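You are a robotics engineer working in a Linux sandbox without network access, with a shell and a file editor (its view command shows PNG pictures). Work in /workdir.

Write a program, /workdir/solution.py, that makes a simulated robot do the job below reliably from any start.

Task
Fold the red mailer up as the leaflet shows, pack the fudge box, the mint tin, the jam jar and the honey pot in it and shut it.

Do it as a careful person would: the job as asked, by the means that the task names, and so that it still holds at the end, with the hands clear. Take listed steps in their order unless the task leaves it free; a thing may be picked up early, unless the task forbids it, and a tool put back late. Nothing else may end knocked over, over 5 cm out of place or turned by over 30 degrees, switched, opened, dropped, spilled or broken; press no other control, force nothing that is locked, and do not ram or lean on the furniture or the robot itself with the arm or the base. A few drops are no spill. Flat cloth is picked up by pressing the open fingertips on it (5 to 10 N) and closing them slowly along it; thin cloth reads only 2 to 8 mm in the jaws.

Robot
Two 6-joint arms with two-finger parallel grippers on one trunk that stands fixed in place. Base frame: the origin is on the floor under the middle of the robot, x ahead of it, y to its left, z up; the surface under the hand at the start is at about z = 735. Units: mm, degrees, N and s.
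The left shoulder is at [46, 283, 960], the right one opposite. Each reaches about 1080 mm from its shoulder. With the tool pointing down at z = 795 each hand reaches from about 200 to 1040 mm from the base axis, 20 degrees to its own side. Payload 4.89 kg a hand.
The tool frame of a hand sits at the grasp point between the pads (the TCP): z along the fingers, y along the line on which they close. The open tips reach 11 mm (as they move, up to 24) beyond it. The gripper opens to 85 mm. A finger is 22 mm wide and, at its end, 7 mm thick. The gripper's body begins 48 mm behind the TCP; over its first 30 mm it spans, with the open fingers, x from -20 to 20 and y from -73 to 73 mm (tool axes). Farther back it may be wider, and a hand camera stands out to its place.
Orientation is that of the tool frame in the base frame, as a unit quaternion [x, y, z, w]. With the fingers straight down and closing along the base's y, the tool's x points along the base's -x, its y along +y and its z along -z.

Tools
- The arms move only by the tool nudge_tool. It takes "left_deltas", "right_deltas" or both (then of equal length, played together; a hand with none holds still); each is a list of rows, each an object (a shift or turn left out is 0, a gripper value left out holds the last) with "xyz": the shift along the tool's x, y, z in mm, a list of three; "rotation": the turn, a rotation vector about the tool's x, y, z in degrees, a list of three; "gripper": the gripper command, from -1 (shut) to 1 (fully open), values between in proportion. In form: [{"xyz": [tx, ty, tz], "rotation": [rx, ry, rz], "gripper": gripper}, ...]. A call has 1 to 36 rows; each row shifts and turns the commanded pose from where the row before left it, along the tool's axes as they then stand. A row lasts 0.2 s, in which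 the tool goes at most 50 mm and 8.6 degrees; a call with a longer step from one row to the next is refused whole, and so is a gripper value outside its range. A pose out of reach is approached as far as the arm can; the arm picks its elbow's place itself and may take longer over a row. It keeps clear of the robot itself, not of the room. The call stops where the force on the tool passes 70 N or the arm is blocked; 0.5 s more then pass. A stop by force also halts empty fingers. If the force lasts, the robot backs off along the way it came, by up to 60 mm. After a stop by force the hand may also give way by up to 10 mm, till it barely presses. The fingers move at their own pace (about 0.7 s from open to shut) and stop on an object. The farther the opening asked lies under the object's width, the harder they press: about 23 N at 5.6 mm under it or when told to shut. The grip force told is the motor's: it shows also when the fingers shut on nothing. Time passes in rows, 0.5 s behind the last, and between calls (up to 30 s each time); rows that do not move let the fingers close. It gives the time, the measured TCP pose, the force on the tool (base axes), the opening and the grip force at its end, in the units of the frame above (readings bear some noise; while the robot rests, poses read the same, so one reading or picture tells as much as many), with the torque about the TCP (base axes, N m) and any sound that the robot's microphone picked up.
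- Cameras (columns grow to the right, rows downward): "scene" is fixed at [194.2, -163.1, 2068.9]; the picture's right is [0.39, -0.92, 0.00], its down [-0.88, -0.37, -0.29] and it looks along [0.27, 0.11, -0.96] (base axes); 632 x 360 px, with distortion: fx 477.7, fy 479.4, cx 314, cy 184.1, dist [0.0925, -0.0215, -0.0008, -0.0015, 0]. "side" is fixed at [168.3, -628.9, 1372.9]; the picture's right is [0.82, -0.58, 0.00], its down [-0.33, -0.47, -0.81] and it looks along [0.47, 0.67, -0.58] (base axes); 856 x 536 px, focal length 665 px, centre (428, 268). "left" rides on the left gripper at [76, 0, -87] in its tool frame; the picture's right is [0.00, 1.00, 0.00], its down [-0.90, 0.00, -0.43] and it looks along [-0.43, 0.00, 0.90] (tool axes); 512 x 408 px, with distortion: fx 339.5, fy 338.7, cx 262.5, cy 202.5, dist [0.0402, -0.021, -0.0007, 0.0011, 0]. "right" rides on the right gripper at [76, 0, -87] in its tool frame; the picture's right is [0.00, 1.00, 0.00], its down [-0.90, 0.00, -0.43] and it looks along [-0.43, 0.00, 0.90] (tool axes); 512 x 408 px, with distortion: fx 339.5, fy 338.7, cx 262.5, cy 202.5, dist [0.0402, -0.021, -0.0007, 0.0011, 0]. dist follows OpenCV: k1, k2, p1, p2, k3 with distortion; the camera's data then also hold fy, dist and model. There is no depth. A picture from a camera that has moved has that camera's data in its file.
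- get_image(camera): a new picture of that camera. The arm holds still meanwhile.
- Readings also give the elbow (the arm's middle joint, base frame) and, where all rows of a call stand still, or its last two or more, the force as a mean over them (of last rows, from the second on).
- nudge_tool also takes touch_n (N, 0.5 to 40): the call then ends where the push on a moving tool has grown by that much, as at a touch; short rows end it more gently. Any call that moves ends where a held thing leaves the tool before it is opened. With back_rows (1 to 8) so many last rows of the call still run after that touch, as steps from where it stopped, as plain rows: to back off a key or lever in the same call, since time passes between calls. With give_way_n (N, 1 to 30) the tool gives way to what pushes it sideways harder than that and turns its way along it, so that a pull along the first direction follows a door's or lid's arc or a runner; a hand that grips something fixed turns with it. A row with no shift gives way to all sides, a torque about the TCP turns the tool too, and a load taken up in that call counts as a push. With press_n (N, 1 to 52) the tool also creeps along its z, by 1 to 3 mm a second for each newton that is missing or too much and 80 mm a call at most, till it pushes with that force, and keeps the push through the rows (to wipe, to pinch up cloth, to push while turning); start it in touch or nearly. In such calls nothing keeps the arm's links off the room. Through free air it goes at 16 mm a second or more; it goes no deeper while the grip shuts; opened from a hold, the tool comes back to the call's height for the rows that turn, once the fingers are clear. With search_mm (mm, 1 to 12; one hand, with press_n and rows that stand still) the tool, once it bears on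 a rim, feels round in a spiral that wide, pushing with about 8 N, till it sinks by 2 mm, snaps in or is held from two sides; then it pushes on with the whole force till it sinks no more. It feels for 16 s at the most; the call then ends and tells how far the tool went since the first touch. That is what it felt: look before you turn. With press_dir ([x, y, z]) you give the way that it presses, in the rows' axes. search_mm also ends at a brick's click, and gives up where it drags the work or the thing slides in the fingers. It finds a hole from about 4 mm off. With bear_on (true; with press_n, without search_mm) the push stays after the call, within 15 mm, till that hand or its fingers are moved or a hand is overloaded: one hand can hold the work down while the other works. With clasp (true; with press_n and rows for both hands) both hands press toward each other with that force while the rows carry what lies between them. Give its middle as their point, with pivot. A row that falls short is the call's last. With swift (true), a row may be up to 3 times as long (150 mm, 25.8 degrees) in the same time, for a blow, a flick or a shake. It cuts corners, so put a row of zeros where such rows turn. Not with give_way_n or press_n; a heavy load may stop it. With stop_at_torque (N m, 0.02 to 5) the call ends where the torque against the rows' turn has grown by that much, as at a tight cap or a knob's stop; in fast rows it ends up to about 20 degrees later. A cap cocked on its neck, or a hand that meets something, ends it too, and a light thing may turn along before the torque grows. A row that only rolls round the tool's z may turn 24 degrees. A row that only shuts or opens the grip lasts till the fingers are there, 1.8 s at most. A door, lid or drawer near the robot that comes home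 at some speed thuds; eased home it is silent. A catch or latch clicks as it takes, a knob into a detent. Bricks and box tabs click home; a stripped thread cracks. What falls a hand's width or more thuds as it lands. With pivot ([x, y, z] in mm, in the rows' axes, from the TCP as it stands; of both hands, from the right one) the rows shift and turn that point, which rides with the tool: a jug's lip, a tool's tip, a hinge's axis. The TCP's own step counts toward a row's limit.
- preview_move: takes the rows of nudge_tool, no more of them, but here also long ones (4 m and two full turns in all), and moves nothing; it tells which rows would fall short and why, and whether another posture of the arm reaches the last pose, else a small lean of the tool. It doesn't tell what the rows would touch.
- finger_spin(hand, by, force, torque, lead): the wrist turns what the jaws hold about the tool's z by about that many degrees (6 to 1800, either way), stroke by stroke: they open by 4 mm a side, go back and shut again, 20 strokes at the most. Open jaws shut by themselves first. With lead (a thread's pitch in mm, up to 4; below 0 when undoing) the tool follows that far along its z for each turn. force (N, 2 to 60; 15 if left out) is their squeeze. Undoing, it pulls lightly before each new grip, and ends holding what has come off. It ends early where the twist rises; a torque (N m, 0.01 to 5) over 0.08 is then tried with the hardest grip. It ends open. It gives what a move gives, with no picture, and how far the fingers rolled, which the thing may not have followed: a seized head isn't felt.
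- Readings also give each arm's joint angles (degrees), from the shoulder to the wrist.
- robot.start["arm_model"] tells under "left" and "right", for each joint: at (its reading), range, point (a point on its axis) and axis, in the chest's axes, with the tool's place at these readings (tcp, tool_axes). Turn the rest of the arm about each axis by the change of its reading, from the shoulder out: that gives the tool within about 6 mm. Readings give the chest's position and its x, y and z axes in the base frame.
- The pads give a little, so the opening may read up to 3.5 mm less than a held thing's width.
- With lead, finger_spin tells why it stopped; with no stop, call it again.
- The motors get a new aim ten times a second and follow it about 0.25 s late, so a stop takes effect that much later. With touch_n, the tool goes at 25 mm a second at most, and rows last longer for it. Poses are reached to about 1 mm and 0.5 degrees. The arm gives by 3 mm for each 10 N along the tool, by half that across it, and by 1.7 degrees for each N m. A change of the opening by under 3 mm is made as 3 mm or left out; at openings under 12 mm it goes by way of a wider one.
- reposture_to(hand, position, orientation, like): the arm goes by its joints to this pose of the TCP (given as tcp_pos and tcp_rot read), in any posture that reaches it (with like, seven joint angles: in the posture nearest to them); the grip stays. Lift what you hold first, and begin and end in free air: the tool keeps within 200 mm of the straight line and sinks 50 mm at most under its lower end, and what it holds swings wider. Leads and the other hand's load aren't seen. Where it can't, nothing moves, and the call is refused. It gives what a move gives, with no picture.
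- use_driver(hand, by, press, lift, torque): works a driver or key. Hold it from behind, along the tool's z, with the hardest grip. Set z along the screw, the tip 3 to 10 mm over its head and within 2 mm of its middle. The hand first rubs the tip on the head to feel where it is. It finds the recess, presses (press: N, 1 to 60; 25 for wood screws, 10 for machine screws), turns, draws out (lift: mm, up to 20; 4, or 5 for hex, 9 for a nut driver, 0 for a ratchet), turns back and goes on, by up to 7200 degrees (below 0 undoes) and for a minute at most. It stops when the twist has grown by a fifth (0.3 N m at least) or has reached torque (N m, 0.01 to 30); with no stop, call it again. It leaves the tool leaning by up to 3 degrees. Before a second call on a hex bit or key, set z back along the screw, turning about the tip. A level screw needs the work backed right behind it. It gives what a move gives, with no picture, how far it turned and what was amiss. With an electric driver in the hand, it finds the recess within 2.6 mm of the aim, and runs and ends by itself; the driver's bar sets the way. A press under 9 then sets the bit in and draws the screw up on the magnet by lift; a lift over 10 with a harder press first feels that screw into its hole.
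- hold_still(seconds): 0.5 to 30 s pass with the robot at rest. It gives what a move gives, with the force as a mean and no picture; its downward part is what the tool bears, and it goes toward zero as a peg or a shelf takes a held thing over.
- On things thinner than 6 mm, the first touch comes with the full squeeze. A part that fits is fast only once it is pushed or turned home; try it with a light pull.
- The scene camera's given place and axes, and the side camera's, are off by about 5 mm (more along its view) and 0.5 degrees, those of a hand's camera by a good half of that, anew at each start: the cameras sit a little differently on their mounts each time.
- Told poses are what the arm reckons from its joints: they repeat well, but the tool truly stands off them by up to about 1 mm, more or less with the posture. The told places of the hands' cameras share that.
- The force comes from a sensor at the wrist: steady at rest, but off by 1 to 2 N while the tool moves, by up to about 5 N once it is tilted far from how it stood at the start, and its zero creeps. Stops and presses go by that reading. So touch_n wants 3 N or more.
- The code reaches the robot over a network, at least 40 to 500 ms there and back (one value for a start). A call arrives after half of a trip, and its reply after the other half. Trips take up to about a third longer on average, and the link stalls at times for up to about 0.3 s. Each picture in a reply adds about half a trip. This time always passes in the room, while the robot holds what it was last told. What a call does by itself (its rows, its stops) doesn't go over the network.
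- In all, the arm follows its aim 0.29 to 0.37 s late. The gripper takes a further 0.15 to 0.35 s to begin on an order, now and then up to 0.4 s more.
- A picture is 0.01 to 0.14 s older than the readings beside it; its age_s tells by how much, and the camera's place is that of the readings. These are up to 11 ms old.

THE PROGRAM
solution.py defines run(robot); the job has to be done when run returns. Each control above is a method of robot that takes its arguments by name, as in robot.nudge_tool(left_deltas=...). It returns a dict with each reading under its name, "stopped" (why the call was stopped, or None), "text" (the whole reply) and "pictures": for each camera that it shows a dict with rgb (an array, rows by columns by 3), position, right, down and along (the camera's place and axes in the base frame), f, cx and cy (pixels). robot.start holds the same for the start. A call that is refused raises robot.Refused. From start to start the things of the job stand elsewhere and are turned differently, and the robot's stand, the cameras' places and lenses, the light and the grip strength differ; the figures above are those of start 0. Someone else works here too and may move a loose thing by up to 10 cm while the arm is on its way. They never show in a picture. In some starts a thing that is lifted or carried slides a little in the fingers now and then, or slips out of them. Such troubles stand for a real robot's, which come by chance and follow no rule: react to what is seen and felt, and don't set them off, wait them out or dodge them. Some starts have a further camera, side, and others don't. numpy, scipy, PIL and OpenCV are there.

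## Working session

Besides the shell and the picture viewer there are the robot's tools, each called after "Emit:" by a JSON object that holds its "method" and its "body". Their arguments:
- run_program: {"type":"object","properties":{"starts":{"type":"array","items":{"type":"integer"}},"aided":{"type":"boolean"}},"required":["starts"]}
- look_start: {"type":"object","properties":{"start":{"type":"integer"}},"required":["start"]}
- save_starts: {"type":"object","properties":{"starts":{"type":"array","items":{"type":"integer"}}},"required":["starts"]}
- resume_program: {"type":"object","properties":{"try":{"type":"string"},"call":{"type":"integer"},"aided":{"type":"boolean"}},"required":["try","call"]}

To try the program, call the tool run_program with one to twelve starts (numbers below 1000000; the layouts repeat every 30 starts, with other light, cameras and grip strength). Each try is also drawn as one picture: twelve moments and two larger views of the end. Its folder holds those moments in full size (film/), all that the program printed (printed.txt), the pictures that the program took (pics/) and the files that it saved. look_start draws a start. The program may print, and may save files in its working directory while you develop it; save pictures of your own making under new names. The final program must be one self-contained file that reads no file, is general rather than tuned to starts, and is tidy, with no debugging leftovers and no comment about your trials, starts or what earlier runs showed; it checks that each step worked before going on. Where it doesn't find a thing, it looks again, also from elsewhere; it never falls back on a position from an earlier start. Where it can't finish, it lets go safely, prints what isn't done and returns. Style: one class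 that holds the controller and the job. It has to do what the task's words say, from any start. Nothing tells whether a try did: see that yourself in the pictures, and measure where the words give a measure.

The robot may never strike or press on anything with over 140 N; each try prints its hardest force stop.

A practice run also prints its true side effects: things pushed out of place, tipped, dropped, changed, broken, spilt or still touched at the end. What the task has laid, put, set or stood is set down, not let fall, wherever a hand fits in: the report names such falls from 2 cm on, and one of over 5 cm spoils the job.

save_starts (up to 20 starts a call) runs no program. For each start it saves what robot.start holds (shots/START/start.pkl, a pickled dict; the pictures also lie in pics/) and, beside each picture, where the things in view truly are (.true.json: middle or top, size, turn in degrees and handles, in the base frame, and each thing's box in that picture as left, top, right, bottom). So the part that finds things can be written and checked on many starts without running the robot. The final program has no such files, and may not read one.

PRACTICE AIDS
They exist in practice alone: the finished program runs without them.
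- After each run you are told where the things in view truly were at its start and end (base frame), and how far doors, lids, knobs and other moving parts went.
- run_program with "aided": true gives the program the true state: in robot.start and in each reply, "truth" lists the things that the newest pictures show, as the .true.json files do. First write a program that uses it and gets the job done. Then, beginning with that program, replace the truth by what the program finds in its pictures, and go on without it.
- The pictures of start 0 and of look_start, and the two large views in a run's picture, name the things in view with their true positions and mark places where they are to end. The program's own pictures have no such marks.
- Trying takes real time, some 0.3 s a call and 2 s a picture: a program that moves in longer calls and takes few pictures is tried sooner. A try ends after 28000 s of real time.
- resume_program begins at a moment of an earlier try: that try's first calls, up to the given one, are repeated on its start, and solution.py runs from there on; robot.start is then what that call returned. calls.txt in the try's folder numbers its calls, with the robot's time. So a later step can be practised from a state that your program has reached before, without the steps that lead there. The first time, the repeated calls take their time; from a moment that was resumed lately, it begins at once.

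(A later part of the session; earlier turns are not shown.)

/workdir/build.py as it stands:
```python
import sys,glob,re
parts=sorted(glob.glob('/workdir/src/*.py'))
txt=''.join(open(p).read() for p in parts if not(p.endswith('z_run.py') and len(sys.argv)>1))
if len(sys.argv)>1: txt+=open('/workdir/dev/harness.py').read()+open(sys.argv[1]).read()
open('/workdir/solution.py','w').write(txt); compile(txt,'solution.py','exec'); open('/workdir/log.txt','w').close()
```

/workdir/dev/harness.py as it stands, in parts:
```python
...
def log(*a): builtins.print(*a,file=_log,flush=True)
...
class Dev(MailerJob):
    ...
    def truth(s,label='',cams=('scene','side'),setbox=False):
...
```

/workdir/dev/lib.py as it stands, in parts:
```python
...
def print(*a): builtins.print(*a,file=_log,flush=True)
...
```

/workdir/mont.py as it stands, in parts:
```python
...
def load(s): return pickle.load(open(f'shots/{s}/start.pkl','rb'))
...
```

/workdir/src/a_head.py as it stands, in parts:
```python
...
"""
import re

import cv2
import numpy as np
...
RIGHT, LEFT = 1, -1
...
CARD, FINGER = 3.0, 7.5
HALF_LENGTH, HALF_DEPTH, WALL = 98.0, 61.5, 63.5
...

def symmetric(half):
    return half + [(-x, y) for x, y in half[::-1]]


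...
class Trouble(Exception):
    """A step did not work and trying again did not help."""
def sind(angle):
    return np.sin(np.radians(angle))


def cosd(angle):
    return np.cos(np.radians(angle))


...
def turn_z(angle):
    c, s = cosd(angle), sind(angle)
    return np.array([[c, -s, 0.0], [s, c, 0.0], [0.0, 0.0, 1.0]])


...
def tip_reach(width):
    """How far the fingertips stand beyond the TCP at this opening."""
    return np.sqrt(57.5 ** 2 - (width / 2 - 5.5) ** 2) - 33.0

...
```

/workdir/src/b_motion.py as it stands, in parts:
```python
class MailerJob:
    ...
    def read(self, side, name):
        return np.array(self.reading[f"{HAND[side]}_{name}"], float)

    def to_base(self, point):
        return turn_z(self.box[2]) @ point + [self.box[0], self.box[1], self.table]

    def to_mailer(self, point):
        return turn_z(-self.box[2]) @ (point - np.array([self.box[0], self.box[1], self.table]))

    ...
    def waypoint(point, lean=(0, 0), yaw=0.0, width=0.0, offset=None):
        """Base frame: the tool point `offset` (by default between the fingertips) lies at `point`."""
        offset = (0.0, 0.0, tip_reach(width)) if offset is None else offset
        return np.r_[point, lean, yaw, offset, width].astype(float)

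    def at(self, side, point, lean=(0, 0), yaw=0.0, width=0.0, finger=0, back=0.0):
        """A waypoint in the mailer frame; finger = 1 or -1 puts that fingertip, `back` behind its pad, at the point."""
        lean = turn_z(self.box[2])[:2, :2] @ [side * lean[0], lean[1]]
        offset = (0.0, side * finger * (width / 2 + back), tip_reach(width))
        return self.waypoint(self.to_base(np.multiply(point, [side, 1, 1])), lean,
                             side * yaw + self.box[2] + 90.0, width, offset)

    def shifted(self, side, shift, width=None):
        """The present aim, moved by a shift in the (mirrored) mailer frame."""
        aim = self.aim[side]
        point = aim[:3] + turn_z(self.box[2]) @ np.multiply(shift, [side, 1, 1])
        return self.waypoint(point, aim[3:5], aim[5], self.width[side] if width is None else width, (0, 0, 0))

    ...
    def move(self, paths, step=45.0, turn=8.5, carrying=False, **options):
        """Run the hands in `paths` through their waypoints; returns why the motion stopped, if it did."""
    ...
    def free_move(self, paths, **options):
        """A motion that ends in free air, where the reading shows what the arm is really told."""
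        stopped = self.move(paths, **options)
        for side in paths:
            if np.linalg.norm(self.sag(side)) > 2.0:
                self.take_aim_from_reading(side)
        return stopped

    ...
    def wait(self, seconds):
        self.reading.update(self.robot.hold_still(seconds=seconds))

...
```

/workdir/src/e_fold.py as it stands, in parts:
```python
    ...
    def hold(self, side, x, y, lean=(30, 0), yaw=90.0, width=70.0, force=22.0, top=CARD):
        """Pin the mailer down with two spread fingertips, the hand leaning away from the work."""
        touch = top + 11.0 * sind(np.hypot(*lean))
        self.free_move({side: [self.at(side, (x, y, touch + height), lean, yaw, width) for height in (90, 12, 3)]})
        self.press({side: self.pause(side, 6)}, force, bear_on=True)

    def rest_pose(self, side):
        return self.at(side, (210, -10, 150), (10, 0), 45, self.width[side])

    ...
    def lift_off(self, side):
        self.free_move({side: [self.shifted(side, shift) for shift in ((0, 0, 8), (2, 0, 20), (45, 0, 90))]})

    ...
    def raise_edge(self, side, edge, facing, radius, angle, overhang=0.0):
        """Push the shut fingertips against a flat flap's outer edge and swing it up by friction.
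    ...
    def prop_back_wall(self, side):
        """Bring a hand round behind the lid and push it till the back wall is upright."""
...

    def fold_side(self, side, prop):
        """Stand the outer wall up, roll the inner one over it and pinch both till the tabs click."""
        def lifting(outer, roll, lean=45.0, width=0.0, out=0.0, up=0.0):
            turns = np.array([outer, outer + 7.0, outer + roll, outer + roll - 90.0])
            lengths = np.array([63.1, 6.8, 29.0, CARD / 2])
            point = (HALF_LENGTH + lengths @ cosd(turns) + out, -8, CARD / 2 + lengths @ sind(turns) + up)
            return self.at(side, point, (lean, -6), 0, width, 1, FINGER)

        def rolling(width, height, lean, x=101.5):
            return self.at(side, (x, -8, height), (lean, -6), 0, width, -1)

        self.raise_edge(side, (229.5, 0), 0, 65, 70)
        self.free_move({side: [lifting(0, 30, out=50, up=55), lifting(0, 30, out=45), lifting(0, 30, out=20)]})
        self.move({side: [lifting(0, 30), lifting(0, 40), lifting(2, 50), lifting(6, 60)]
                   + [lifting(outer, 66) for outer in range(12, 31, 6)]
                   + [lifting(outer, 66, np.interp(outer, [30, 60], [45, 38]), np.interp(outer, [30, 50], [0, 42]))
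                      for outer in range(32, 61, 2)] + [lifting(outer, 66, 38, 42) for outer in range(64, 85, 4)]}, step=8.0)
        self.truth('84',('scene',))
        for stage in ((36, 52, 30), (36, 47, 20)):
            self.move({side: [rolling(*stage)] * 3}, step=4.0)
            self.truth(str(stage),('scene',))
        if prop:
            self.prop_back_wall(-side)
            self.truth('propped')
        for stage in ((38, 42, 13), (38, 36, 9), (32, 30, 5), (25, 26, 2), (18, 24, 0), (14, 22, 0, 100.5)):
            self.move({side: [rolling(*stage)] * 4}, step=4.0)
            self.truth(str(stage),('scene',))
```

Emit:
{"method": "resume_program", "body": {"try": "048_start23", "call": 171, "aided": true}}

```text
start 23: the program ran to its end; ended at 347 s after 30 calls; force stops 0; side effects: gift box flap is still touched; picture: runs/050_start23/film.png
truly, at the start (base frame, mm): red mailer middle [612.0, -38.0, 736.0], turned -102.0 degrees; fudge box middle [820.0, -294.0, 746.0], turned 84.0 degrees; red mailer inside top [616.0, -39.0, 738.0], turned -102.0 degrees; mint tin middle [570.0, -405.0, 747.0], turned -159.0 degrees; jam jar middle [611.0, 277.0, 753.0], turned 24.0 degrees; honey pot middle [839.0, 176.0, 753.0], turned 43.0 degrees; red mailer left inner wall middle [653.0, 157.0, 736.0], turned to 0.0 degrees (shut 90.0, open 0.0); red mailer left wall top middle [646.0, 123.0, 736.0], turned to 0.0 degrees (shut 90.0, open 0.0); red mailer left front ear middle [548.0, 101.0, 736.0], turned to -0.0 degrees (shut 90.0, open 0.0); red mailer left outer wall middle [639.0, 89.0, 736.0], turned to 0.0 degrees (shut 90.0, open 0.0); red mailer right inner wall middle [570.0, -233.0, 736.0], turned to 0.0 degrees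 (shut 90.0, open 0.0); red mailer right wall top middle [577.0, -199.0, 736.0], turned to 0.0 degrees (shut 90.0, open 0.0); red mailer right outer wall middle [584.0, -165.0, 736.0], turned to 0.0 degrees (shut 90.0, open 0.0); red mailer left back ear middle [727.0, 63.0, 736.0], turned to 0.0 degrees (shut 90.0, open 0.0); red mailer right back ear middle [676.0, -177.0, 736.0], turned to 0.0 degrees (shut 90.0, open 0.0); red mailer right front ear middle [496.0, -138.0, 736.0], turned to -0.0 degrees (shut 90.0, open 0.0)
truly, at the end (base frame, mm): red mailer middle [584.0, -55.0, 737.0], turned -94.0 degrees; fudge box middle [820.0, -294.0, 746.0], turned 84.0 degrees; red mailer inside top [588.0, -55.0, 738.0], turned -94.0 degrees; mint tin middle [570.0, -405.0, 747.0], turned -159.0 degrees; jam jar middle [611.0, 277.0, 753.0], turned 24.0 degrees; honey pot middle [839.0, 176.0, 753.0], turned 43.0 degrees; red mailer left outer wall middle [590.0, 44.0, 768.0], turned to 89.6 degrees (shut 90.0, open 0.0); red mailer left inner wall middle [590.0, 36.0, 768.0], turned to 86.1 degrees (shut 90.0, open 0.0); red mailer left front ear middle [555.0, 43.0, 768.0], turned to 89.5 degrees (shut 90.0, open 0.0); red mailer left wall top middle [590.0, 40.0, 799.0], turned to 93.2 degrees (shut 90.0, open 0.0); red mailer tuck flap middle [628.0, -58.0, 946.0], turned to 8.5 degrees (shut 90.0, open 0.0); red mailer left lid wing middle [647.0, 52.0, 860.0], turned to -1.1 degrees (shut 90.0, open 0.0); red mailer front wall middle [521.0, -50.0, 768.0], turned to 88.0 degrees (shut 90.0, open 0.0); red mailer lid middle [639.0, -59.0, 859.0], turned to 3.1 degrees (shut 90.0, open 0.0); red mailer back wall middle [644.0, -59.0, 768.0], turned to 91.2 degrees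 (shut 90.0, open 0.0); red mailer right lid wing middle [631.0, -169.0, 860.0], turned to 0.3 degrees (shut 90.0, open 0.0)
truly, parts that move: red mailer left inner wall turns from 90 (shut) to 0 (open) degrees: 0 at the start, 0 to 123.4 on the way, 86.1 at the end; red mailer left wall top turns from 90 (shut) to 0 (open) degrees: 0 at the start, 0 to 94.3 on the way, 93.2 at the end; red mailer left front ear turns from 90 (shut) to 0 (open) degrees: -0 at the start, -0 to 90.1 on the way, 89.5 at the end; red mailer left outer wall turns from 90 (shut) to 0 (open) degrees: 0 at the start, 0 to 90.4 on the way, 89.6 at the end; red mailer right inner wall turns from 90 (shut) to 0 (open) degrees: 0 at the start, 0 to 0 on the way, 0 at the end; red mailer right wall top turns from 90 (shut) to 0 (open) degrees: 0 at the start, 0 to 0 on the way, 0 at the end; red mailer right outer wall turns from 90 (shut) to 0 (open) degrees: 0 at the start, 0 to 0 on the way, 0 at the end; red mailer left back ear turns from 90 (shut) to 0 (open) degrees: 0 at the start, 0 to 0 on the way, 0 at the end
```

```bash
cd /workdir && cat log.txt
```

```text
----------- 10:08:40
t312.0 L tip[93.7 -5.2 14.8] e[-0.1 -0.2 7.6] F[1.9 -0.5 21.9] w14.3 
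t313.9 L tip[93.7 -5.4 14.4] e[-0.1 -0.3 9.9] F[2.3 -0.6 26.5] w14.3 
== push [598.0, -53.0, 737.0] -92.0 tilt 0 BW=91 FW=88 lFE=90 lI=121 lW=-4 lO=90 lT=53 LID=8 TUCK=11
t316.5 L tip[95.6 -5.7 13.9] e[1.6 -0.6 9.5] F[5.4 -1.4 25.8] w9.9 
== shut [599.0, -53.0, 737.0] -91.0 tilt 0 BW=91 FW=88 lFE=90 lI=121 lW=-4 lO=90 lT=58 LID=9 TUCK=11
t318.7 L tip[93.8 -5.4 12.7] e[0.1 -0.2 11. ] F[3.6 -2.4 27.1] w14.3 
== push [599.0, -53.0, 737.0] -91.0 tilt 0 BW=91 FW=88 lFE=90 lI=108 lW=-3 lO=90 lT=69 LID=9 TUCK=11
t321.2 L tip[94.5 -5.5 12.3] e[0.6 -0.2 10.7] F[5.1 -2.3 27.3] w9.9 
== shut [600.0, -54.0, 737.0] -91.0 tilt 0 BW=91 FW=87 lFE=90 lI=109 lO=90 lT=71 LID=9 TUCK=11
t323.4 L tip[93.4 -5.4 10.6] e[-0.5 -0.2 11.6] F[0.4 -2. 29.4] w14.3 heard: click, click
== push [600.0, -54.0, 737.0] -91.0 tilt 0 BW=91 FW=87 lFE=90 lI=91 lO=90 lT=90 LID=9 TUCK=11
t326.1 L tip[94.4 -5.5 10.3] e[0.5 -0.2 11.4] F[4.1 -2.3 29.8] w10.5 
== shut [600.0, -54.0, 737.0] -91.0 tilt 0 BW=91 FW=88 lFE=90 lI=91 lO=90 lT=90 LID=9 TUCK=11
t328.2 L tip[93.2 -5.3 10.6] e[-0.7 -0.1 14.3] F[1.4 -2.3 33.3] w13.6 
== push [600.0, -54.0, 737.0] -91.0 tilt 0 BW=91 FW=88 lFE=90 lI=90 lO=90 lT=90 LID=9 TUCK=11
t330.8 L tip[94. -5.2 10.4] e[0.2 -0. 14.2] F[2.6 -1.3 33.9] w9.9 
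== shut [600.0, -55.0, 737.0] -91.0 tilt 0 BW=91 FW=88 lFE=90 lI=89 lO=90 lT=91 LID=9 TUCK=11
t332.9 L tip[92.5 -5.3 10. ] e[-1.2 0. 16.5] F[0.8 -1.6 40.1] w14.3 
== push [600.0, -55.0, 737.0] -91.0 tilt 0 BW=91 FW=88 lFE=90 lI=88 lO=90 lT=93 LID=9 TUCK=11
t335.5 L tip[93.8 -5.3 9.9] e[-0.1 0. 16.4] F[3.5 -1.3 41. ] w9.9 
== shut [600.0, -55.0, 737.0] -91.0 tilt 0 BW=91 FW=88 lFE=90 lI=87 lO=90 lT=94 LID=9 TUCK=11
t337.7 L tip[92.4 -5.2 9.8] e[-1.3 0.1 19. ] F[0.6 -0.8 44.5] w14.3 
== push [600.0, -55.0, 737.0] -91.0 tilt 0 BW=91 FW=88 lFE=90 lI=87 lO=90 lT=94 LID=9 TUCK=11
t340.3 L tip[93.7 -5.3 9.6] e[-0.1 0.1 18.9] F[4.4 -1.6 45. ] w9.9 
== shut [600.0, -55.0, 737.0] -91.0 tilt 1 BW=91 FW=88 lFE=90 lI=86 lO=90 lT=94 LID=9 TUCK=11
t343.2 L tip[93. -5.6 11.2] e[-0.8 0.3 19.8] F[-1.6 0.2 5.8] w30.4 
== open [600.0, -56.0, 737.0] -91.0 tilt 0 BW=91 FW=88 lFE=90 lI=86 lO=90 lT=93 LID=9 TUCK=11
t346.8 L tip[94.6 -5.1 17.1] e[0.6 0.3 0.3] F[0.3 0.6 0.5] w30.4 
== up [584.0, -55.0, 737.0] -94.0 tilt 0 BW=91 FW=88 lFE=90 lI=86 lO=90 lT=93 LID=3 TUCK=8
real 61
```

```bash
cd /workdir && cat >> src/e_fold.py <<'E'
        self.seat_tabs(side)

    def seat_tabs(self, side):
        """Bear on the top of the double wall with the palm and work the jaws till the tabs click into their slots."""
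        self.move({side: [self.at(side, (93.0, 6, 29), (0, -38), 0, 16)]}, step=6.0, turn=4.0)
        self.truth('leaned',('scene',))
        self.move({side: [self.at(side, (94.3, 6, 16), (0, -38), 0, 14)] * 3}, step=4.0)
        for force in (26.0, 29.0, 32.0, 35.0, 39.0, 43.0):
            heard = ""
            deeper = np.clip((force - self.force(side)[2]) / 2.4, 0.0, 9.0)
            for shift, width in ((-deeper, 14), (0, 0)):
                self.move({side: [self.shifted(side, (0, 0, shift), width)] * 5})
                heard += self.reading["text"]
            self.truth('pump',('scene',))
            if "click" in heard:
                return
        raise Trouble("the tabs did not click")
E
cat > dev/x4.py <<'E'
def experiment(j):
    j.edge=478; j.box=np.array([577.,-52,-90]); j.width[LEFT]=14
    j.seat_tabs(LEFT)
    j.free_move({RIGHT:[j.shifted(RIGHT,(0,50,0)),j.shifted(RIGHT,(60,90,60)),j.at(RIGHT,(220,60,270),(10,0),90),j.rest_pose(RIGHT)]})
    j.truth('unpropped',setbox=True)
    j.fold_side(RIGHT,False)
    j.truth('end',('scene','side','right'))
E
python3 build.py dev/x4.py
```

```text
(no output)
```

Emit:
{"method": "resume_program", "body": {"try": "048_start23", "call": 160, "aided": true}}

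```text
start 23: the program ran to its end; ended at 330 s after 21 calls; force stops 0; side effects: gift box left side is still touched; gift box left roll is still touched; gift box left inner is still touched; gift box front is still touched; gift box flap is still touched; picture: runs/051_start23/film.png
truly, at the start (base frame, mm): red mailer middle [612.0, -38.0, 736.0], turned -102.0 degrees; fudge box middle [820.0, -294.0, 746.0], turned 84.0 degrees; red mailer inside top [616.0, -39.0, 738.0], turned -102.0 degrees; mint tin middle [570.0, -405.0, 747.0], turned -159.0 degrees; jam jar middle [611.0, 277.0, 753.0], turned 24.0 degrees; honey pot middle [839.0, 176.0, 753.0], turned 43.0 degrees; red mailer left inner wall middle [653.0, 157.0, 736.0], turned to 0.0 degrees (shut 90.0, open 0.0); red mailer left wall top middle [646.0, 123.0, 736.0], turned to 0.0 degrees (shut 90.0, open 0.0); red mailer left front ear middle [548.0, 101.0, 736.0], turned to -0.0 degrees (shut 90.0, open 0.0); red mailer left outer wall middle [639.0, 89.0, 736.0], turned to 0.0 degrees (shut 90.0, open 0.0); red mailer right inner wall middle [570.0, -233.0, 736.0], turned to 0.0 degrees (shut 90.0, open 0.0); red mailer right wall top middle [577.0, -199.0, 736.0], turned to 0.0 degrees (shut 90.0, open 0.0); red mailer right outer wall middle [584.0, -165.0, 736.0], turned to 0.0 degrees (shut 90.0, open 0.0); red mailer left back ear middle [727.0, 63.0, 736.0], turned to 0.0 degrees (shut 90.0, open 0.0); red mailer right back ear middle [676.0, -177.0, 736.0], turned to 0.0 degrees (shut 90.0, open 0.0); red mailer right front ear middle [496.0, -138.0, 736.0], turned to -0.0 degrees (shut 90.0, open 0.0)
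truly, at the end (base frame, mm): red mailer middle [588.0, -54.0, 738.0], turned -91.0 degrees; fudge box middle [820.0, -294.0, 746.0], turned 84.0 degrees; red mailer inside top [592.0, -54.0, 739.0], turned -91.0 degrees; mint tin middle [570.0, -405.0, 747.0], turned -159.0 degrees; jam jar middle [611.0, 277.0, 753.0], turned 24.0 degrees; honey pot middle [839.0, 176.0, 753.0], turned 43.0 degrees; red mailer left front ear middle [552.0, 42.0, 769.0], turned to 89.6 degrees (shut 90.0, open 0.0); red mailer left inner wall middle [589.0, 38.0, 771.0], turned to 110.3 degrees (shut 90.0, open 0.0); red mailer left outer wall middle [589.0, 44.0, 768.0], turned to 90.0 degrees (shut 90.0, open 0.0); red mailer left wall top middle [589.0, 42.0, 801.0], turned to 69.8 degrees (shut 90.0, open 0.0); red mailer tuck flap middle [626.0, -52.0, 947.0], turned to 5.8 degrees (shut 90.0, open 0.0); red mailer left back ear middle [623.0, 41.0, 766.0], turned to 89.6 degrees (shut 90.0, open 0.0); red mailer front wall middle [523.0, -53.0, 769.0], turned to 84.4 degrees (shut 90.0, open 0.0); red mailer lid middle [640.0, -53.0, 860.0], turned to 6.0 degrees (shut 90.0, open 0.0); red mailer left lid wing middle [643.0, 57.0, 860.0], turned to -1.4 degrees (shut 90.0, open 0.0); red mailer back wall middle [648.0, -55.0, 770.0], turned to 91.2 degrees (shut 90.0, open 0.0)
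truly, parts that move: red mailer left inner wall turns from 90 (shut) to 0 (open) degrees: 0 at the start, 0 to 139.1 on the way, 110.3 at the end; red mailer left wall top turns from 90 (shut) to 0 (open) degrees: 0 at the start, -0.7 to 69.8 on the way, 69.8 at the end; red mailer left front ear turns from 90 (shut) to 0 (open) degrees: -0 at the start, -30.9 to 169.8 on the way, 89.6 at the end; red mailer left outer wall turns from 90 (shut) to 0 (open) degrees: 0 at the start, -2 to 90.6 on the way, 90 at the end; red mailer right inner wall turns from 90 (shut) to 0 (open) degrees: 0 at the start, 0 to 0 on the way, -0 at the end; red mailer right wall top turns from 90 (shut) to 0 (open) degrees: 0 at the start, 0 to 0 on the way, -0 at the end; red mailer right outer wall turns from 90 (shut) to 0 (open) degrees: 0 at the start, 0 to 0.1 on the way, 0.1 at the end; red mailer left back ear turns from 90 (shut) to 0 (open) degrees: 0 at the start, -47.9 to 163.4 on the way, 89.6 at the end
```

```bash
cd /workdir && cat log.txt
```

```text
----------- 10:18:09
t302.9 L tip[91.9 5. 27.9] e[-0.9 -0.9 -1.2] F[-1. -1.1 4.5] w17.7 
== leaned [586.0, -52.0, 737.0] -92.0 tilt 1 BW=91 FW=88 lBE=90 lFE=90 lI=129 lW=-3 lO=90 lT=38 LID=4 TUCK=4
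t305.1 L tip[93.6 6.1 19.4] e[-0.4 0.2 3.4] F[2.1 1.5 15.6] w15.5 
t306.8 L tip[93.5 6.4 17.8] e[-0.5 0.6 6.2] F[2.8 2.2 23.2] w15.2 
t309.0 L tip[95.6 6.1 17.7] e[1.2 0.3 6.1] F[7.5 2.4 22.3] w9.9 
== pump [586.0, -52.0, 737.0] -92.0 tilt 1 BW=91 FW=88 lBE=90 lFE=90 lI=122 lW=-2 lO=90 lT=57 LID=4 TUCK=5
t310.9 L tip[93.9 5.7 16.6] e[-0.1 -0.  7.9] F[4.5 1.5 26.9] w13.6 
t313.1 L tip[94.6 5.6 16.2] e[0.3 -0.  7.6] F[5.8 -0.3 27.3] w9.9 
== pump [585.0, -54.0, 738.0] -93.0 tilt 1 BW=91 FW=87 lBE=90 lFE=90 lI=120 lW=-2 lO=90 lT=60 LID=4 TUCK=5
t315.0 L tip[93.2 4.9 15.8] e[-0.8 -0.7 9.2] F[2.5 0.8 30.8] w14.3 
t317.4 L tip[94.3 5. 15.8] e[0. -0.7 9.1] F[4. -0.5 29.2] w9.9 
== pump [586.0, -54.0, 738.0] -92.0 tilt 1 BW=91 FW=86 lBE=90 lFE=90 lI=118 lW=-2 lO=90 lT=62 LID=4 TUCK=5
t319.3 L tip[92.6 5.3 15.2] e[-1.4 -0.3 11. ] F[2.1 -0.1 35.2] w14.3 
t321.5 L tip[94.1 5.3 15. ] e[-0.1 -0.3 10.8] F[5. -0.1 33.9] w9.9 
== pump [586.0, -54.0, 738.0] -92.0 tilt 1 BW=91 FW=86 lBE=90 lFE=90 lI=116 lW=-2 lO=90 lT=64 LID=5 TUCK=5
t323.4 L tip[92.5 4.9 14.9] e[-1.5 -0.6 12.8] F[0.1 -1. 37.3] w14.3 
t325.5 L tip[93.9 5.4 14.5] e[-0.3 -0.2 12.4] F[5.5 -1.6 36.7] w9.9 
== pump [587.0, -54.0, 738.0] -92.0 tilt 1 BW=91 FW=85 lBE=90 lFE=90 lI=113 lW=-2 lO=90 lT=67 LID=6 TUCK=6
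t327.5 L tip[92.  5.1 14.2] e[-2.1 -0.4 14.8] F[0.8 -2.5 41.3] w14.3 
t329.9 L tip[93.8 5.2 13.9] e[-0.5 -0.4 14.5] F[3.4 -1.7 42. ] w9.6 
== pump [588.0, -54.0, 738.0] -91.0 tilt 1 BW=91 FW=84 lBE=90 lFE=90 lI=110 lO=90 lT=70 LID=6 TUCK=6
Traceback (most recent call last):
  File "solution.py", line 535, in run
    try: experiment(j)
         ~~~~~~~~~~^^^
  File "solution.py", line 540, in experiment
    j.seat_tabs(LEFT)
    ~~~~~~~~~~~^^^^^^
  File "solution.py", line 464, in seat_tabs
    raise Trouble("the tabs did not click")
<run_path>.Trouble: the tabs did not click

real 46
```

```bash
cd /workdir && python3 - <<'E'
s=open('src/e_fold.py').read()
i=s.index('    def fold_side(')
s=s[:i]+'''    def stand_side(self, side):
        """Bend the inner wall up, then stand the outer wall up by it, the jaws opening round the roll."""
        def lifting(outer, roll, lean=45.0, width=0.0, out=0.0, up=0.0):
            turns = np.array([outer, outer + 7.0, outer + roll, outer + roll - 90.0])
            lengths = np.array([63.1, 6.8, 29.0, CARD / 2])
            point = (HALF_LENGTH + lengths @ cosd(turns) + out, -8, CARD / 2 + lengths @ sind(turns) + up)
            return self.at(side, point, (lean, -6), 0, width, 1, FINGER)

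        self.raise_edge(side, (229.5, 0), 0, 65, 70)
        self.free_move({side: [lifting(0, 30, out=50, up=55), lifting(0, 30, out=45), lifting(0, 30, out=20)]})
        self.move({side: [lifting(0, 30), lifting(0, 40), lifting(2, 50), lifting(6, 60)]
                   + [lifting(outer, 66) for outer in range(12, 31, 6)]
                   + [lifting(outer, 66, np.interp(outer, [30, 60], [45, 38]), np.interp(outer, [30, 50], [0, 42]))
                      for outer in range(32, 61, 2)] + [lifting(outer, 66, 38, 42) for outer in range(64, 85, 4)]}, step=8.0)
        self.truth('84',('scene',))

    def roll_side(self, side, prop):
        """With one finger behind the outer wall, roll the inner wall down with the other."""
        def rolling(width, height, lean, x=101.5):
            return [self.at(side, (x, 15, height + 1.5), (lean, -15), 0, width, -1)] * 3

        for stage in ((36, 52, 30), (36, 47, 20)):
            self.move({side: rolling(*stage)}, step=4.0)
            self.truth(str(stage),('scene',))
        if prop:
            self.prop_back_wall(-side)
            self.truth('propped')
        for stage in ((38, 42, 13), (38, 36, 9), (32, 30, 5), (25, 26, 2), (18, 24, 0), (15, 22, 0, 100.5)):
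            self.move({side: rolling(*stage)}, step=4.0)
            self.truth(str(stage),('scene',))

    def seat_tabs(self, side):
        """Bear on the top of the double wall with the palm and work the jaws till the tabs click into their slots."""
        self.move({side: [self.at(side, (93.0, 14, 28), (0, -38), 0, 15)]}, step=6.0, turn=4.0)
        self.truth('leaned',('scene',))
        self.move({side: [self.at(side, (94.3, 14, 16), (0, -38), 0, 14)] * 3}, step=4.0)
        for force in (26.0, 29.0, 32.0, 35.0, 39.0, 43.0):
            heard = ""
            deeper = np.clip((force - self.force(side)[2]) / 2.4, 0.0, 9.0)
            for shift, width in ((-deeper, 14), (0, 0)):
                self.move({side: [self.shifted(side, (0, 0, shift), width)] * 5})
                heard += self.reading["text"]
            self.truth('pump',('scene',))
            if "click" in heard:
                return
        raise Trouble("the tabs did not click")
'''
open('src/e_fold.py','w').write(s)
E
cat > dev/x4.py <<'E'
def experiment(j):
    j.edge=478; j.box=np.array([577.,-52,-90]); j.width[LEFT]=42
    j.truth('start',setbox=True)
    j.roll_side(LEFT,True)
    j.seat_tabs(LEFT)
    j.free_move({RIGHT:[j.shifted(RIGHT,(0,50,0)),j.shifted(RIGHT,(60,90,60)),j.at(RIGHT,(220,60,270),(10,0),90),j.rest_pose(RIGHT)]})
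    j.truth('unpropped',setbox=True)
    j.stand_side(RIGHT)
    j.roll_side(RIGHT,False)
    j.seat_tabs(RIGHT)
    j.truth('end',('scene','side','right'))
E
python3 build.py dev/x4.py
```

```text
(no output)
```

Emit:
{"method": "resume_program", "body": {"try": "048_start23", "call": 140, "aided": true}}

```text
start 23: the program ran to its end; ended at 380 s after 77 calls; force stops 0; side effects: gift box right side is still touched; gift box right roll is still touched; gift box right inner is still touched; gift box left side is still touched; gift box left roll is still touched; gift box left inner is still touched; picture: runs/052_start23/film.png
truly, at the start (base frame, mm): red mailer middle [612.0, -38.0, 736.0], turned -102.0 degrees; fudge box middle [820.0, -294.0, 746.0], turned 84.0 degrees; red mailer inside top [616.0, -39.0, 738.0], turned -102.0 degrees; mint tin middle [570.0, -405.0, 747.0], turned -159.0 degrees; jam jar middle [611.0, 277.0, 753.0], turned 24.0 degrees; honey pot middle [839.0, 176.0, 753.0], turned 43.0 degrees; red mailer left inner wall middle [653.0, 157.0, 736.0], turned to 0.0 degrees (shut 90.0, open 0.0); red mailer left wall top middle [646.0, 123.0, 736.0], turned to 0.0 degrees (shut 90.0, open 0.0); red mailer left front ear middle [548.0, 101.0, 736.0], turned to -0.0 degrees (shut 90.0, open 0.0); red mailer left outer wall middle [639.0, 89.0, 736.0], turned to 0.0 degrees (shut 90.0, open 0.0); red mailer right inner wall middle [570.0, -233.0, 736.0], turned to 0.0 degrees (shut 90.0, open 0.0); red mailer right wall top middle [577.0, -199.0, 736.0], turned to 0.0 degrees (shut 90.0, open 0.0); red mailer right outer wall middle [584.0, -165.0, 736.0], turned to 0.0 degrees (shut 90.0, open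 0.0); red mailer left back ear middle [727.0, 63.0, 736.0], turned to 0.0 degrees (shut 90.0, open 0.0); red mailer right back ear middle [676.0, -177.0, 736.0], turned to 0.0 degrees (shut 90.0, open 0.0); red mailer right front ear middle [496.0, -138.0, 736.0], turned to -0.0 degrees (shut 90.0, open 0.0)
truly, at the end (base frame, mm): red mailer middle [579.0, -56.0, 737.0], turned -88.0 degrees; fudge box middle [820.0, -294.0, 746.0], turned 84.0 degrees; red mailer inside top [583.0, -56.0, 738.0], turned -88.0 degrees; mint tin middle [570.0, -405.0, 747.0], turned -159.0 degrees; jam jar middle [611.0, 277.0, 753.0], turned 24.0 degrees; honey pot middle [839.0, 176.0, 753.0], turned 43.0 degrees; red mailer right inner wall middle [581.0, -148.0, 769.0], turned to 92.2 degrees (shut 90.0, open 0.0); red mailer left outer wall middle [576.0, 42.0, 768.0], turned to 89.6 degrees (shut 90.0, open 0.0); red mailer left inner wall middle [576.0, 36.0, 768.0], turned to 86.1 degrees (shut 90.0, open 0.0); red mailer right outer wall middle [581.0, -155.0, 768.0], turned to 89.6 degrees (shut 90.0, open 0.0); red mailer right wall top middle [581.0, -151.0, 800.0], turned to 88.3 degrees (shut 90.0, open 0.0); red mailer left wall top middle [576.0, 39.0, 799.0], turned to 94.4 degrees (shut 90.0, open 0.0); red mailer left front ear middle [542.0, 38.0, 767.0], turned to 89.5 degrees (shut 90.0, open 0.0); red mailer right front ear middle [547.0, -152.0, 767.0], turned to 89.5 degrees (shut 90.0, open 0.0); red mailer left back ear middle [610.0, 40.0, 767.0], turned to 89.5 degrees (shut 90.0, open 0.0); red mailer right lid wing middle [641.0, -165.0, 861.0], turned to 0.3 degrees (shut 90.0, open 0.0)
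truly, parts that move: red mailer left inner wall turns from 90 (shut) to 0 (open) degrees: 0 at the start, 0 to 138.9 on the way, 86.1 at the end; red mailer left wall top turns from 90 (shut) to 0 (open) degrees: 0 at the start, -0.7 to 94.8 on the way, 94.4 at the end; red mailer left front ear turns from 90 (shut) to 0 (open) degrees: -0 at the start, -30.9 to 169.8 on the way, 89.5 at the end; red mailer left outer wall turns from 90 (shut) to 0 (open) degrees: 0 at the start, -2 to 90.5 on the way, 89.6 at the end; red mailer right inner wall turns from 90 (shut) to 0 (open) degrees: 0 at the start, 0 to 138.5 on the way, 92.2 at the end; red mailer right wall top turns from 90 (shut) to 0 (open) degrees: 0 at the start, 0 to 88.3 on the way, 88.3 at the end; red mailer right outer wall turns from 90 (shut) to 0 (open) degrees: 0 at the start, -0.6 to 90.5 on the way, 89.6 at the end; red mailer left back ear turns from 90 (shut) to 0 (open) degrees: 0 at the start, -47.9 to 163.4 on the way, 89.5 at the end
```

```bash
cd /workdir && cat log.txt
```

```text
----------- 10:25:45
== start [579.0, -54.0, 736.0] -89.0 tilt 0 BW=84 FW=88 lBE=94 lFE=96 lI=58 lO=84 lT=8 rBE=96 rFE=95
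   box [578.5 -53.7 -88.7] 6
t280.1 L tip[85.5 13.6 62.6] e[-0.3 -0.2 0.1] F[0.8 -1.4 1.7] w36.3 
== (36, 52, 30) [579.0, -54.0, 736.0] -89.0 tilt 0 BW=84 FW=88 lBE=94 lFE=96 lI=80 lO=90 lT=12 rFE=95
t281.9 L tip[84.5 14.5 54.5] e[0.  0.4 -0.1] F[-0.9 1.4 2.6] w36.3 
== (36, 47, 20) [579.0, -54.0, 736.0] -89.0 tilt 0 BW=84 FW=88 lBE=94 lFE=96 lI=101 lO=90 lT=12 rFE=95
t286.5 R tip[33.3 177.9 164.7] e[-1.9 -1.3 -12.8] F[0.9 0.9 0.1] w0.0 
t288.8 R tip[34.5 54.9 207.9] e[-0.4 -0.5 -0.1] F[0.9 1.5 -0.1] w0.0 
== propped [578.0, -54.0, 736.0] -89.0 tilt 0 BW=91 FW=88 lBE=94 lFE=96 lI=104 lO=90 lT=9 LID=4 TUCK=4
t290.8 L tip[82.8 15. 47.5] e[-0.2 0.7 -0.4] F[-0.9 0.3 1.8] w39.1 
== (38, 42, 13) [578.0, -54.0, 736.0] -90.0 tilt 0 BW=91 FW=88 lBE=94 lFE=96 lI=114 lO=90 lT=9 LID=3 TUCK=4
t292.5 L tip[82.1 14.3 40. ] e[-0.6 -0.3 -0.7] F[-1. -0.3 1.6] w39.7 
== (38, 36, 9) [577.0, -54.0, 736.0] -90.0 tilt 0 BW=91 FW=88 lBE=94 lFE=96 lI=122 lO=90 lT=9 LID=3 TUCK=4
t294.3 L tip[84.7 15.1 32.8] e[-0.9 0.3 -0.1] F[-1.5 0.4 2.2] w32.5 
== (32, 30, 5) [577.0, -54.0, 736.0] -90.0 tilt 0 BW=91 FW=88 lBE=90 lFE=90 lI=135 lW=-2 lO=89 lT=9 LID=3 TUCK=4
t296.0 L tip[88.4 15.5 29.5] e[-0.7 0.5 1.5] F[-1.7 -0.2 5.3] w25.1 
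== (25, 26, 2) [577.0, -53.0, 736.0] -90.0 tilt 0 BW=91 FW=88 lBE=90 lFE=90 lI=139 lW=-2 lO=90 lT=14 LID=3 TUCK=4
t298.1 L tip[92.7 15.5 27.8] e[0.1 0.4 2.2] F[1.7 -0.3 6.5] w20.1 
== (18, 24, 0) [577.0, -51.0, 736.0] -91.0 tilt 0 BW=91 FW=88 lBE=90 lFE=90 lI=132 lW=-2 lO=90 lT=30 LID=3 TUCK=4
t299.7 L tip[93.6 15.6 26.4] e[0.6 0.7 2.9] F[2.5 -0.5 8.9] w17.7 
== (15, 22, 0, 100.5) [577.0, -51.0, 736.0] -91.0 tilt 0 BW=91 FW=88 lBE=90 lFE=90 lI=130 lW=-2 lO=90 lT=36 LID=3 TUCK=4
t301.8 L tip[92.7 14.6 29.7] e[-0.3 0.6 1.6] F[2.4 1.1 6.2] w16.1 
== leaned [577.0, -53.0, 736.0] -91.0 tilt 0 BW=91 FW=88 lBE=90 lFE=90 lI=127 lW=-2 lO=90 lT=42 LID=2 TUCK=4
t304.1 L tip[94.1 14.7 19.4] e[-0.2 0.7 3.4] F[1.5 0.2 11.3] w15.5 
t305.9 L tip[94. 14. 18.2] e[-0.3 0.2 8.4] F[1.  0.8 22.6] w15.2 
t308.0 L tip[96. 14.2 17.2] e[1.6 0.5 7.5] F[7.9 1.2 23.3] w9.6 
== pump [576.0, -53.0, 737.0] -91.0 tilt 0 BW=91 FW=88 lBE=90 lFE=90 lI=122 lW=-2 lO=90 lT=57 LID=2 TUCK=4
t310.0 L tip[94.4 14.1 15.6] e[0.2 0.3 8.3] F[3.7 -0. 23.7] w13.9 
t312.3 L tip[95. 13.9 15.4] e[0.7 0.2 8.1] F[5.1 -0.9 23.3] w9.9 
== pump [576.0, -54.0, 737.0] -91.0 tilt 0 BW=91 FW=88 lBE=90 lFE=90 lI=109 lO=90 lT=71 LID=2 TUCK=4
t314.3 L tip[93.6 13.8 13.7] e[-0.6 0.1 10. ] F[2.8 -0.7 27.3] w14.3 heard: click, click
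t316.4 L tip[93.5 14.9 13.4] e[-0.7 1.5 9.9] F[-1.2 2.7 5. ] w9.6 
== pump [580.0, -56.0, 738.0] -89.0 tilt 1 BW=91 FW=88 lBE=90 lFE=90 lI=90 lO=90 lT=90 LID=3 TUCK=4
t320.4 R tip[208.8 -11.2 149.6] e[-1.1 -1.3 -0.4] F[-0.6 -0.5 0.2] w0.0 
== unpropped [580.0, -56.0, 738.0] -89.0 tilt 1 BW=91 FW=88 lBE=90 lFE=90 lI=86 lO=90 lT=94
   box [580.5 -56.3 -88.9] 4
t323.8 R tip[243.1 -0.6  2.1] e[-0.9 -0.7 -0.9] F[0.1 0.3 0.2] w0.0 
t325.5 R tip[243.1 -1.4 -0.3] e[0. 0. 0.] F[-0.9 -1.4 6.8] w0.0 
t326.4 R tip[239.5 -0.6 -0.1] e[0.4 0.8 -0.3] F[1.5 -1.9 6.9] w0.0 
t328.4 R tip[233.2 -0.4 -0.4] e[0. 0. 0.] F[7.5 -0.1 4.3] w0.0 
t330.3 R tip[232.8 -0.4 -0.4] e[0. 0. 0.] F[13. -1.  4.7] w0.0 
t335.7 R tip[185.8 -0.6 56.6] e[-2.7 -0.1 -0.8] F[1.7 -0.5 0.6] w0.0 
t337.4 R tip[214.6 -1.2 73.6] e[-2.9 -0.7 -1. ] F[-0. -0.5 -0.6] w0.0 
t340.0 R tip[219.  -7.  10.3] e[0. 0.7 0. ] F[-1.6 -0.5 0.1] w0.0 
t348.9 R tip[103.3 -6.9 69.7] e[0.8 0.1 0.3] F[-0.7 0.  1.4] w41.9 
== 84 [578.0, -56.0, 736.0] -89.0 tilt 0 lBE=90 lFE=90 lI=86 lO=90 lT=94 rI=55 rO=86 rT=8
t351.6 R tip[86. 13.7 63.4] e[0.2 -0.  0.9] F[-1.6 -2.2 2.6] w36.3 
== (36, 52, 30) [580.0, -56.0, 737.0] -88.0 tilt 0 lBE=90 lFE=90 lI=86 lO=90 lT=95 rI=83 rO=90 rT=11
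t353.3 R tip[85. 13.4 55.4] e[0.5 -0.9 0.8] F[-1.4 -1.6 2.6] w36.3 
== (36, 47, 20) [579.0, -56.0, 737.0] -89.0 tilt 0 lBE=90 lFE=90 lI=86 lO=90 lT=95 rI=103 rO=89 rT=10
t355.1 R tip[83.1 14.6 48. ] e[0.3 0.2 0.4] F[-1.3 0.1 1.6] w36.3 
== (38, 42, 13) [579.0, -56.0, 737.0] -89.0 tilt 0 BW=90 lBE=90 lFE=90 lI=86 lO=90 lT=95 rI=114 rO=90 rT=10
t357.7 R tip[83. 14.2 39.8] e[0.3 -0.4 -0.5] F[-0.9 0.3 1.4] w36.3 
== (38, 36, 9) [579.0, -56.0, 737.0] -89.0 tilt 0 BW=90 lBE=90 lFE=90 lI=86 lO=90 lT=95 rI=126 rO=88 rT=9
t359.4 R tip[85.1 14.4 32.3] e[-0.3 -0.4 -0.5] F[-3.3 -1.2 0.2] w31.6 
== (32, 30, 5) [579.0, -56.0, 737.0] -89.0 tilt 0 BW=90 lBE=90 lFE=90 lI=86 lO=90 lT=95 rI=137 rO=90 rT=9
t362.4 R tip[88.2 14.8 28.5] e[-0.8 -0.2 0.5] F[-5. -0.1 -0.1] w25.1 
== (25, 26, 2) [579.0, -57.0, 737.0] -89.0 tilt 0 BW=90 lBE=90 lFE=90 lI=86 lO=90 lT=95 rI=138 rO=90 rT=16
t364.0 R tip[91.2 15. 26.6] e[-1.1 0.  1. ] F[-5.6 -0.5 -0.5] w19.5 
== (18, 24, 0) [579.0, -58.0, 737.0] -89.0 tilt 0 BW=90 lBE=90 lFE=90 lI=86 lO=90 lT=95 rI=132 rO=90 rT=32
t365.5 R tip[92.2 14.9 24.4] e[-0.7 0.  0.9] F[-2.4 -2.  5.2] w16.4 
== (15, 22, 0, 100.5) [579.0, -57.0, 737.0] -89.0 tilt 0 BW=90 lBE=90 lFE=90 lI=86 lO=90 lT=95 rI=128 rO=90 rT=41
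t367.7 R tip[93.1 13.8 28.2] e[0.1 -0.2 0.2] F[-3.5 -0. -0.8] w15.2 
== leaned [579.0, -57.0, 737.0] -89.0 tilt 0 BW=90 lBE=90 lFE=90 lI=86 lO=90 lT=95 rI=126 rO=90 rT=45
t369.8 R tip[92.9 14. 19.1] e[-1.4 0.  3.1] F[-6. -0.9 7.6] w14.3 
t371.6 R tip[93.1 13.4 16.4] e[-1.3 -0.3 8.3] F[-6.6 -0.2 21.2] w14.3 
t374.3 R tip[95.2 13.7 16.5] e[0.5 -0.1 8.4] F[-0.9 -0.7 20.8] w9.6 
== pump [579.0, -56.0, 737.0] -88.0 tilt 0 lBE=90 lFE=90 lI=86 lO=90 lT=94 rI=112 rO=90 rT=68
t376.2 R tip[94.2 13.5 14.3] e[-0.3 -0.2 9.6] F[-2.2 -1. 24.5] w13.9 heard: click, click
t378.6 R tip[95.2 13.3 14. ] e[0.6 -0.3 9.4] F[0.5 0.7 25.7] w9.9 
== pump [579.0, -56.0, 737.0] -88.0 tilt 0 lBE=90 lFE=90 lI=86 lO=90 lT=94 rI=92 rO=90 rT=88
== end [579.0, -56.0, 737.0] -88.0 tilt 0 lBE=90 lFE=90 lI=86 lO=90 lT=94 rFE=90 rI=92 rO=90 rT=88
real 178
```

```bash
cd /workdir && tail -3 runs/052_start23/calls.txt && python3 - <<'E'
import json,glob
t=json.load(open(glob.glob('shots/23/pics/*scene.true.json')[0])) if glob.glob('shots/23/pics/*scene.true.json') else None
print(glob.glob('shots/23/*'))
f=glob.glob('shots/23/**/*scene*.true.json',recursive=True)[0]
t=json.load(open(f))
for x in (t if isinstance(t,list) else t.get('things',t)):
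    if 'mailer' not in x['name'] or x['name'] in('red mailer',): print(x)
E
```

```text
215 378.9 s get_image
216 379.1 s get_image
217 379.4 s get_image
['shots/23/start.pkl', 'shots/23/pics']
{'name': 'red mailer', 'centre': [612.0, -38.0, 736.0], 'size': [196.0, 123.0, 3.0], 'yaw': -102.0, 'tilt': 0, 'foot_top_z': [735.0, 738.0], 'box': [242, 200, 330, 269]}
{'name': 'fudge box', 'centre': [820.0, -294.0, 746.0], 'size': [70.0, 42.0, 22.0], 'yaw': 84.0, 'tilt': 0, 'foot_top_z': [735.0, 757.0], 'box': [321, 109, 351, 135]}
{'name': 'mint tin', 'centre': [570.0, -405.0, 747.0], 'size': [49.0, 49.0, 24.0], 'yaw': -159.0, 'tilt': 0, 'foot_top_z': [735.0, 759.0], 'box': [410, 171, 432, 192]}
{'name': 'jam jar', 'centre': [611.0, 277.0, 753.0], 'size': [42.0, 42.0, 36.0], 'yaw': 24.0, 'tilt': 0, 'foot_top_z': [735.0, 771.0], 'box': [151, 284, 174, 305]}
{'name': 'honey pot', 'centre': [839.0, 176.0, 753.0], 'size': [42.0, 42.0, 36.0], 'yaw': 43.0, 'tilt': 0, 'foot_top_z': [735.0, 771.0], 'box': [159, 182, 179, 201]}
```

```bash
cd /workdir && python3 - <<'E'
s=open('src/e_fold.py').read()
old=s[s.index('        for force in (26.0, 29.0'):]
new='''        for force in (26.0, 29.0, 32.0, 35.0, 39.0, 43.0):
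            deeper = np.clip((force - self.force(side)[2]) / 2.4, 0.0, 9.0)
            for shift, width in ((-deeper, 14), (0, 0)):
                self.move({side: [self.shifted(side, (0, 0, shift), width)] * 5})
                if "click" in self.reading["text"]:
                    return
        raise Trouble("the tabs did not click")

    def release_wall(self, side):
        self.free_move({side: [self.at(side, (92, 14, 20), (0, -38), 0, 24)] * 4
                        + [self.at(side, (92, 0, 95), (0, -38), 0, 24), self.rest_pose(side)]})
'''
open('src/e_fold.py','w').write(s.replace(old,new))
s=open('src/a_head.py').read()
s=s.replace('''

def symmetric(''','''
# Treat: its width in the jaws, its height, how high the fingertips hold it, its place in the box and the hand's lean.
Treat = namedtuple("Treat", "width height grip place lean")
TREATS = {
    "fudge box": Treat(70.0, 22.0, 7.0, (16.0, -26.0), 0.0),
    "mint tin": Treat(49.0, 24.0, 9.0, (-26.0, 29.0), 20.0),
    "jam jar": Treat(42.0, 36.0, 20.0, (35.0, 30.0), 20.0),
    "honey pot": Treat(42.0, 36.0, 23.5, (-45.0, -24.0), 0.0),
}


def symmetric(''',1).replace('import re\n','import re\nfrom collections import namedtuple\n')
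open('src/a_head.py','w').write(s)
E
cat > src/f_pack.py <<'E'

    # ---------------------------------------------------------------- packing

    def holding(self, treat, spot, yaw, height, width):
        """The jaws round a treat whose foot is `height` above a spot on the table."""
        lean = turn_z(yaw)[:2, :2] @ [-treat.lean, 0.0]
        point = np.r_[spot, self.table + height + treat.grip + 7.0 * cosd(treat.lean)]
        return self.waypoint(point, lean, yaw, width, (0.0, 0.0, tip_reach(treat.width) - 7.0))

    def pick(self, side, name, spot, yaw):
        treat = TREATS[name]
        self.free_move({side: [self.holding(treat, spot, yaw, height, 85) for height in (130, 40, 0, 0)]})
        self.move({side: [self.holding(treat, spot, yaw, 0, 0)] * 3})
        self.move({side: [self.holding(treat, spot, yaw, height, 0) for height in (15, 110)]}, carrying=True)

    def put(self, side, name, spot, yaw, floor):
        treat = TREATS[name]
        self.move({side: [self.holding(treat, spot, yaw, height, 0) for height in (110, 110, 70, 45, floor + 20)]},
                  carrying=True)
        self.move({side: [self.holding(treat, spot, yaw, floor - 1.5, 0)]}, step=5.0, carrying=True, touch_n=5.0)
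        self.free_move({side: [self.shifted(side, (0, 0, 0), treat.width + 8)] * 2})
        self.free_move({side: [self.holding(treat, spot, yaw, height, treat.width + 8) for height in (20, 45, 110)]})
E
cat > src/g_shut.py <<'E'

    # ---------------------------------------------------------------- shutting

    def hold_wall(self, side):
        self.hold(side, 103, -8, (30, 0), 90, 60, force=32, top=59.0)

    def fold_wing(self, side):
        """Sweep the shut fingertips round the wing's crease, low down, where they hardly bend the lid."""
        def behind(turn, gap=0.0, out=0.0, up=0.0):
            off = CARD / 2 + FINGER * abs(sind(turn)) + 11.0 * abs(cosd(turn)) + gap
            radius = np.interp(turn, [0, 90], [42, 38])
            point = (87.0 + radius * cosd(turn) + off * sind(turn) + out,
                     HALF_DEPTH - radius * sind(turn) + off * cosd(turn), 118.0 + up)
            return self.at(side, point, (np.interp(turn, [20, 120], [45, 15]), np.interp(turn, [0, 90], [0, -18])))

        self.free_move({side: [behind(-25, 12, 65, 40), behind(-25, 12, 50), behind(-25, 12)]})
        for k in range(4):
            self.move({side: [behind(turn) for turn in np.linspace(-20, 168, 20)[5*k:5*k+5]]})
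            self.truth('wing',('scene',))
        self.wait(4.0)
        self.free_move({side: [behind(turn) for turn in (150, 130, 110, 85)] + [behind(85, 10, 40, 30), self.rest_pose(side)]})
E
cat > dev/x4.py <<'E'
def experiment(j):
    j.edge=478; j.box=np.array([579.,-56,-88.5])
    j.release_wall(RIGHT); j.release_wall(LEFT)
    j.truth('free',setbox=True)
    for name,spot,yaw in (('fudge box',(820,-294),-6),('mint tin',(570,-405),0),('jam jar',(611,277),0),('honey pot',(839,176),0)):
        side=RIGHT if spot[1]<0 else LEFT
        j.pick(side,name,spot,yaw)
        j.put(side,name,j.to_base(np.r_[TREATS[name].place,0])[:2],j.box[2]+90,3.0)
        if name in('mint tin','honey pot'): j.free_move({side:[j.rest_pose(side)]})
        s=j.truth(name,('scene',))
        log({n:(j.to_mailer(np.array(s[n]['centre'])),s[n]['tilt']) for n in TREATS if n in s})
    j.truth('packed',setbox=True)
    for side in (RIGHT,LEFT):
        j.hold_wall(-side)
        j.fold_wing(side)
        j.truth('wing done')
        if side==RIGHT: j.lift_off(LEFT)
E
python3 build.py dev/x4.py
```

```text
(no output)
```

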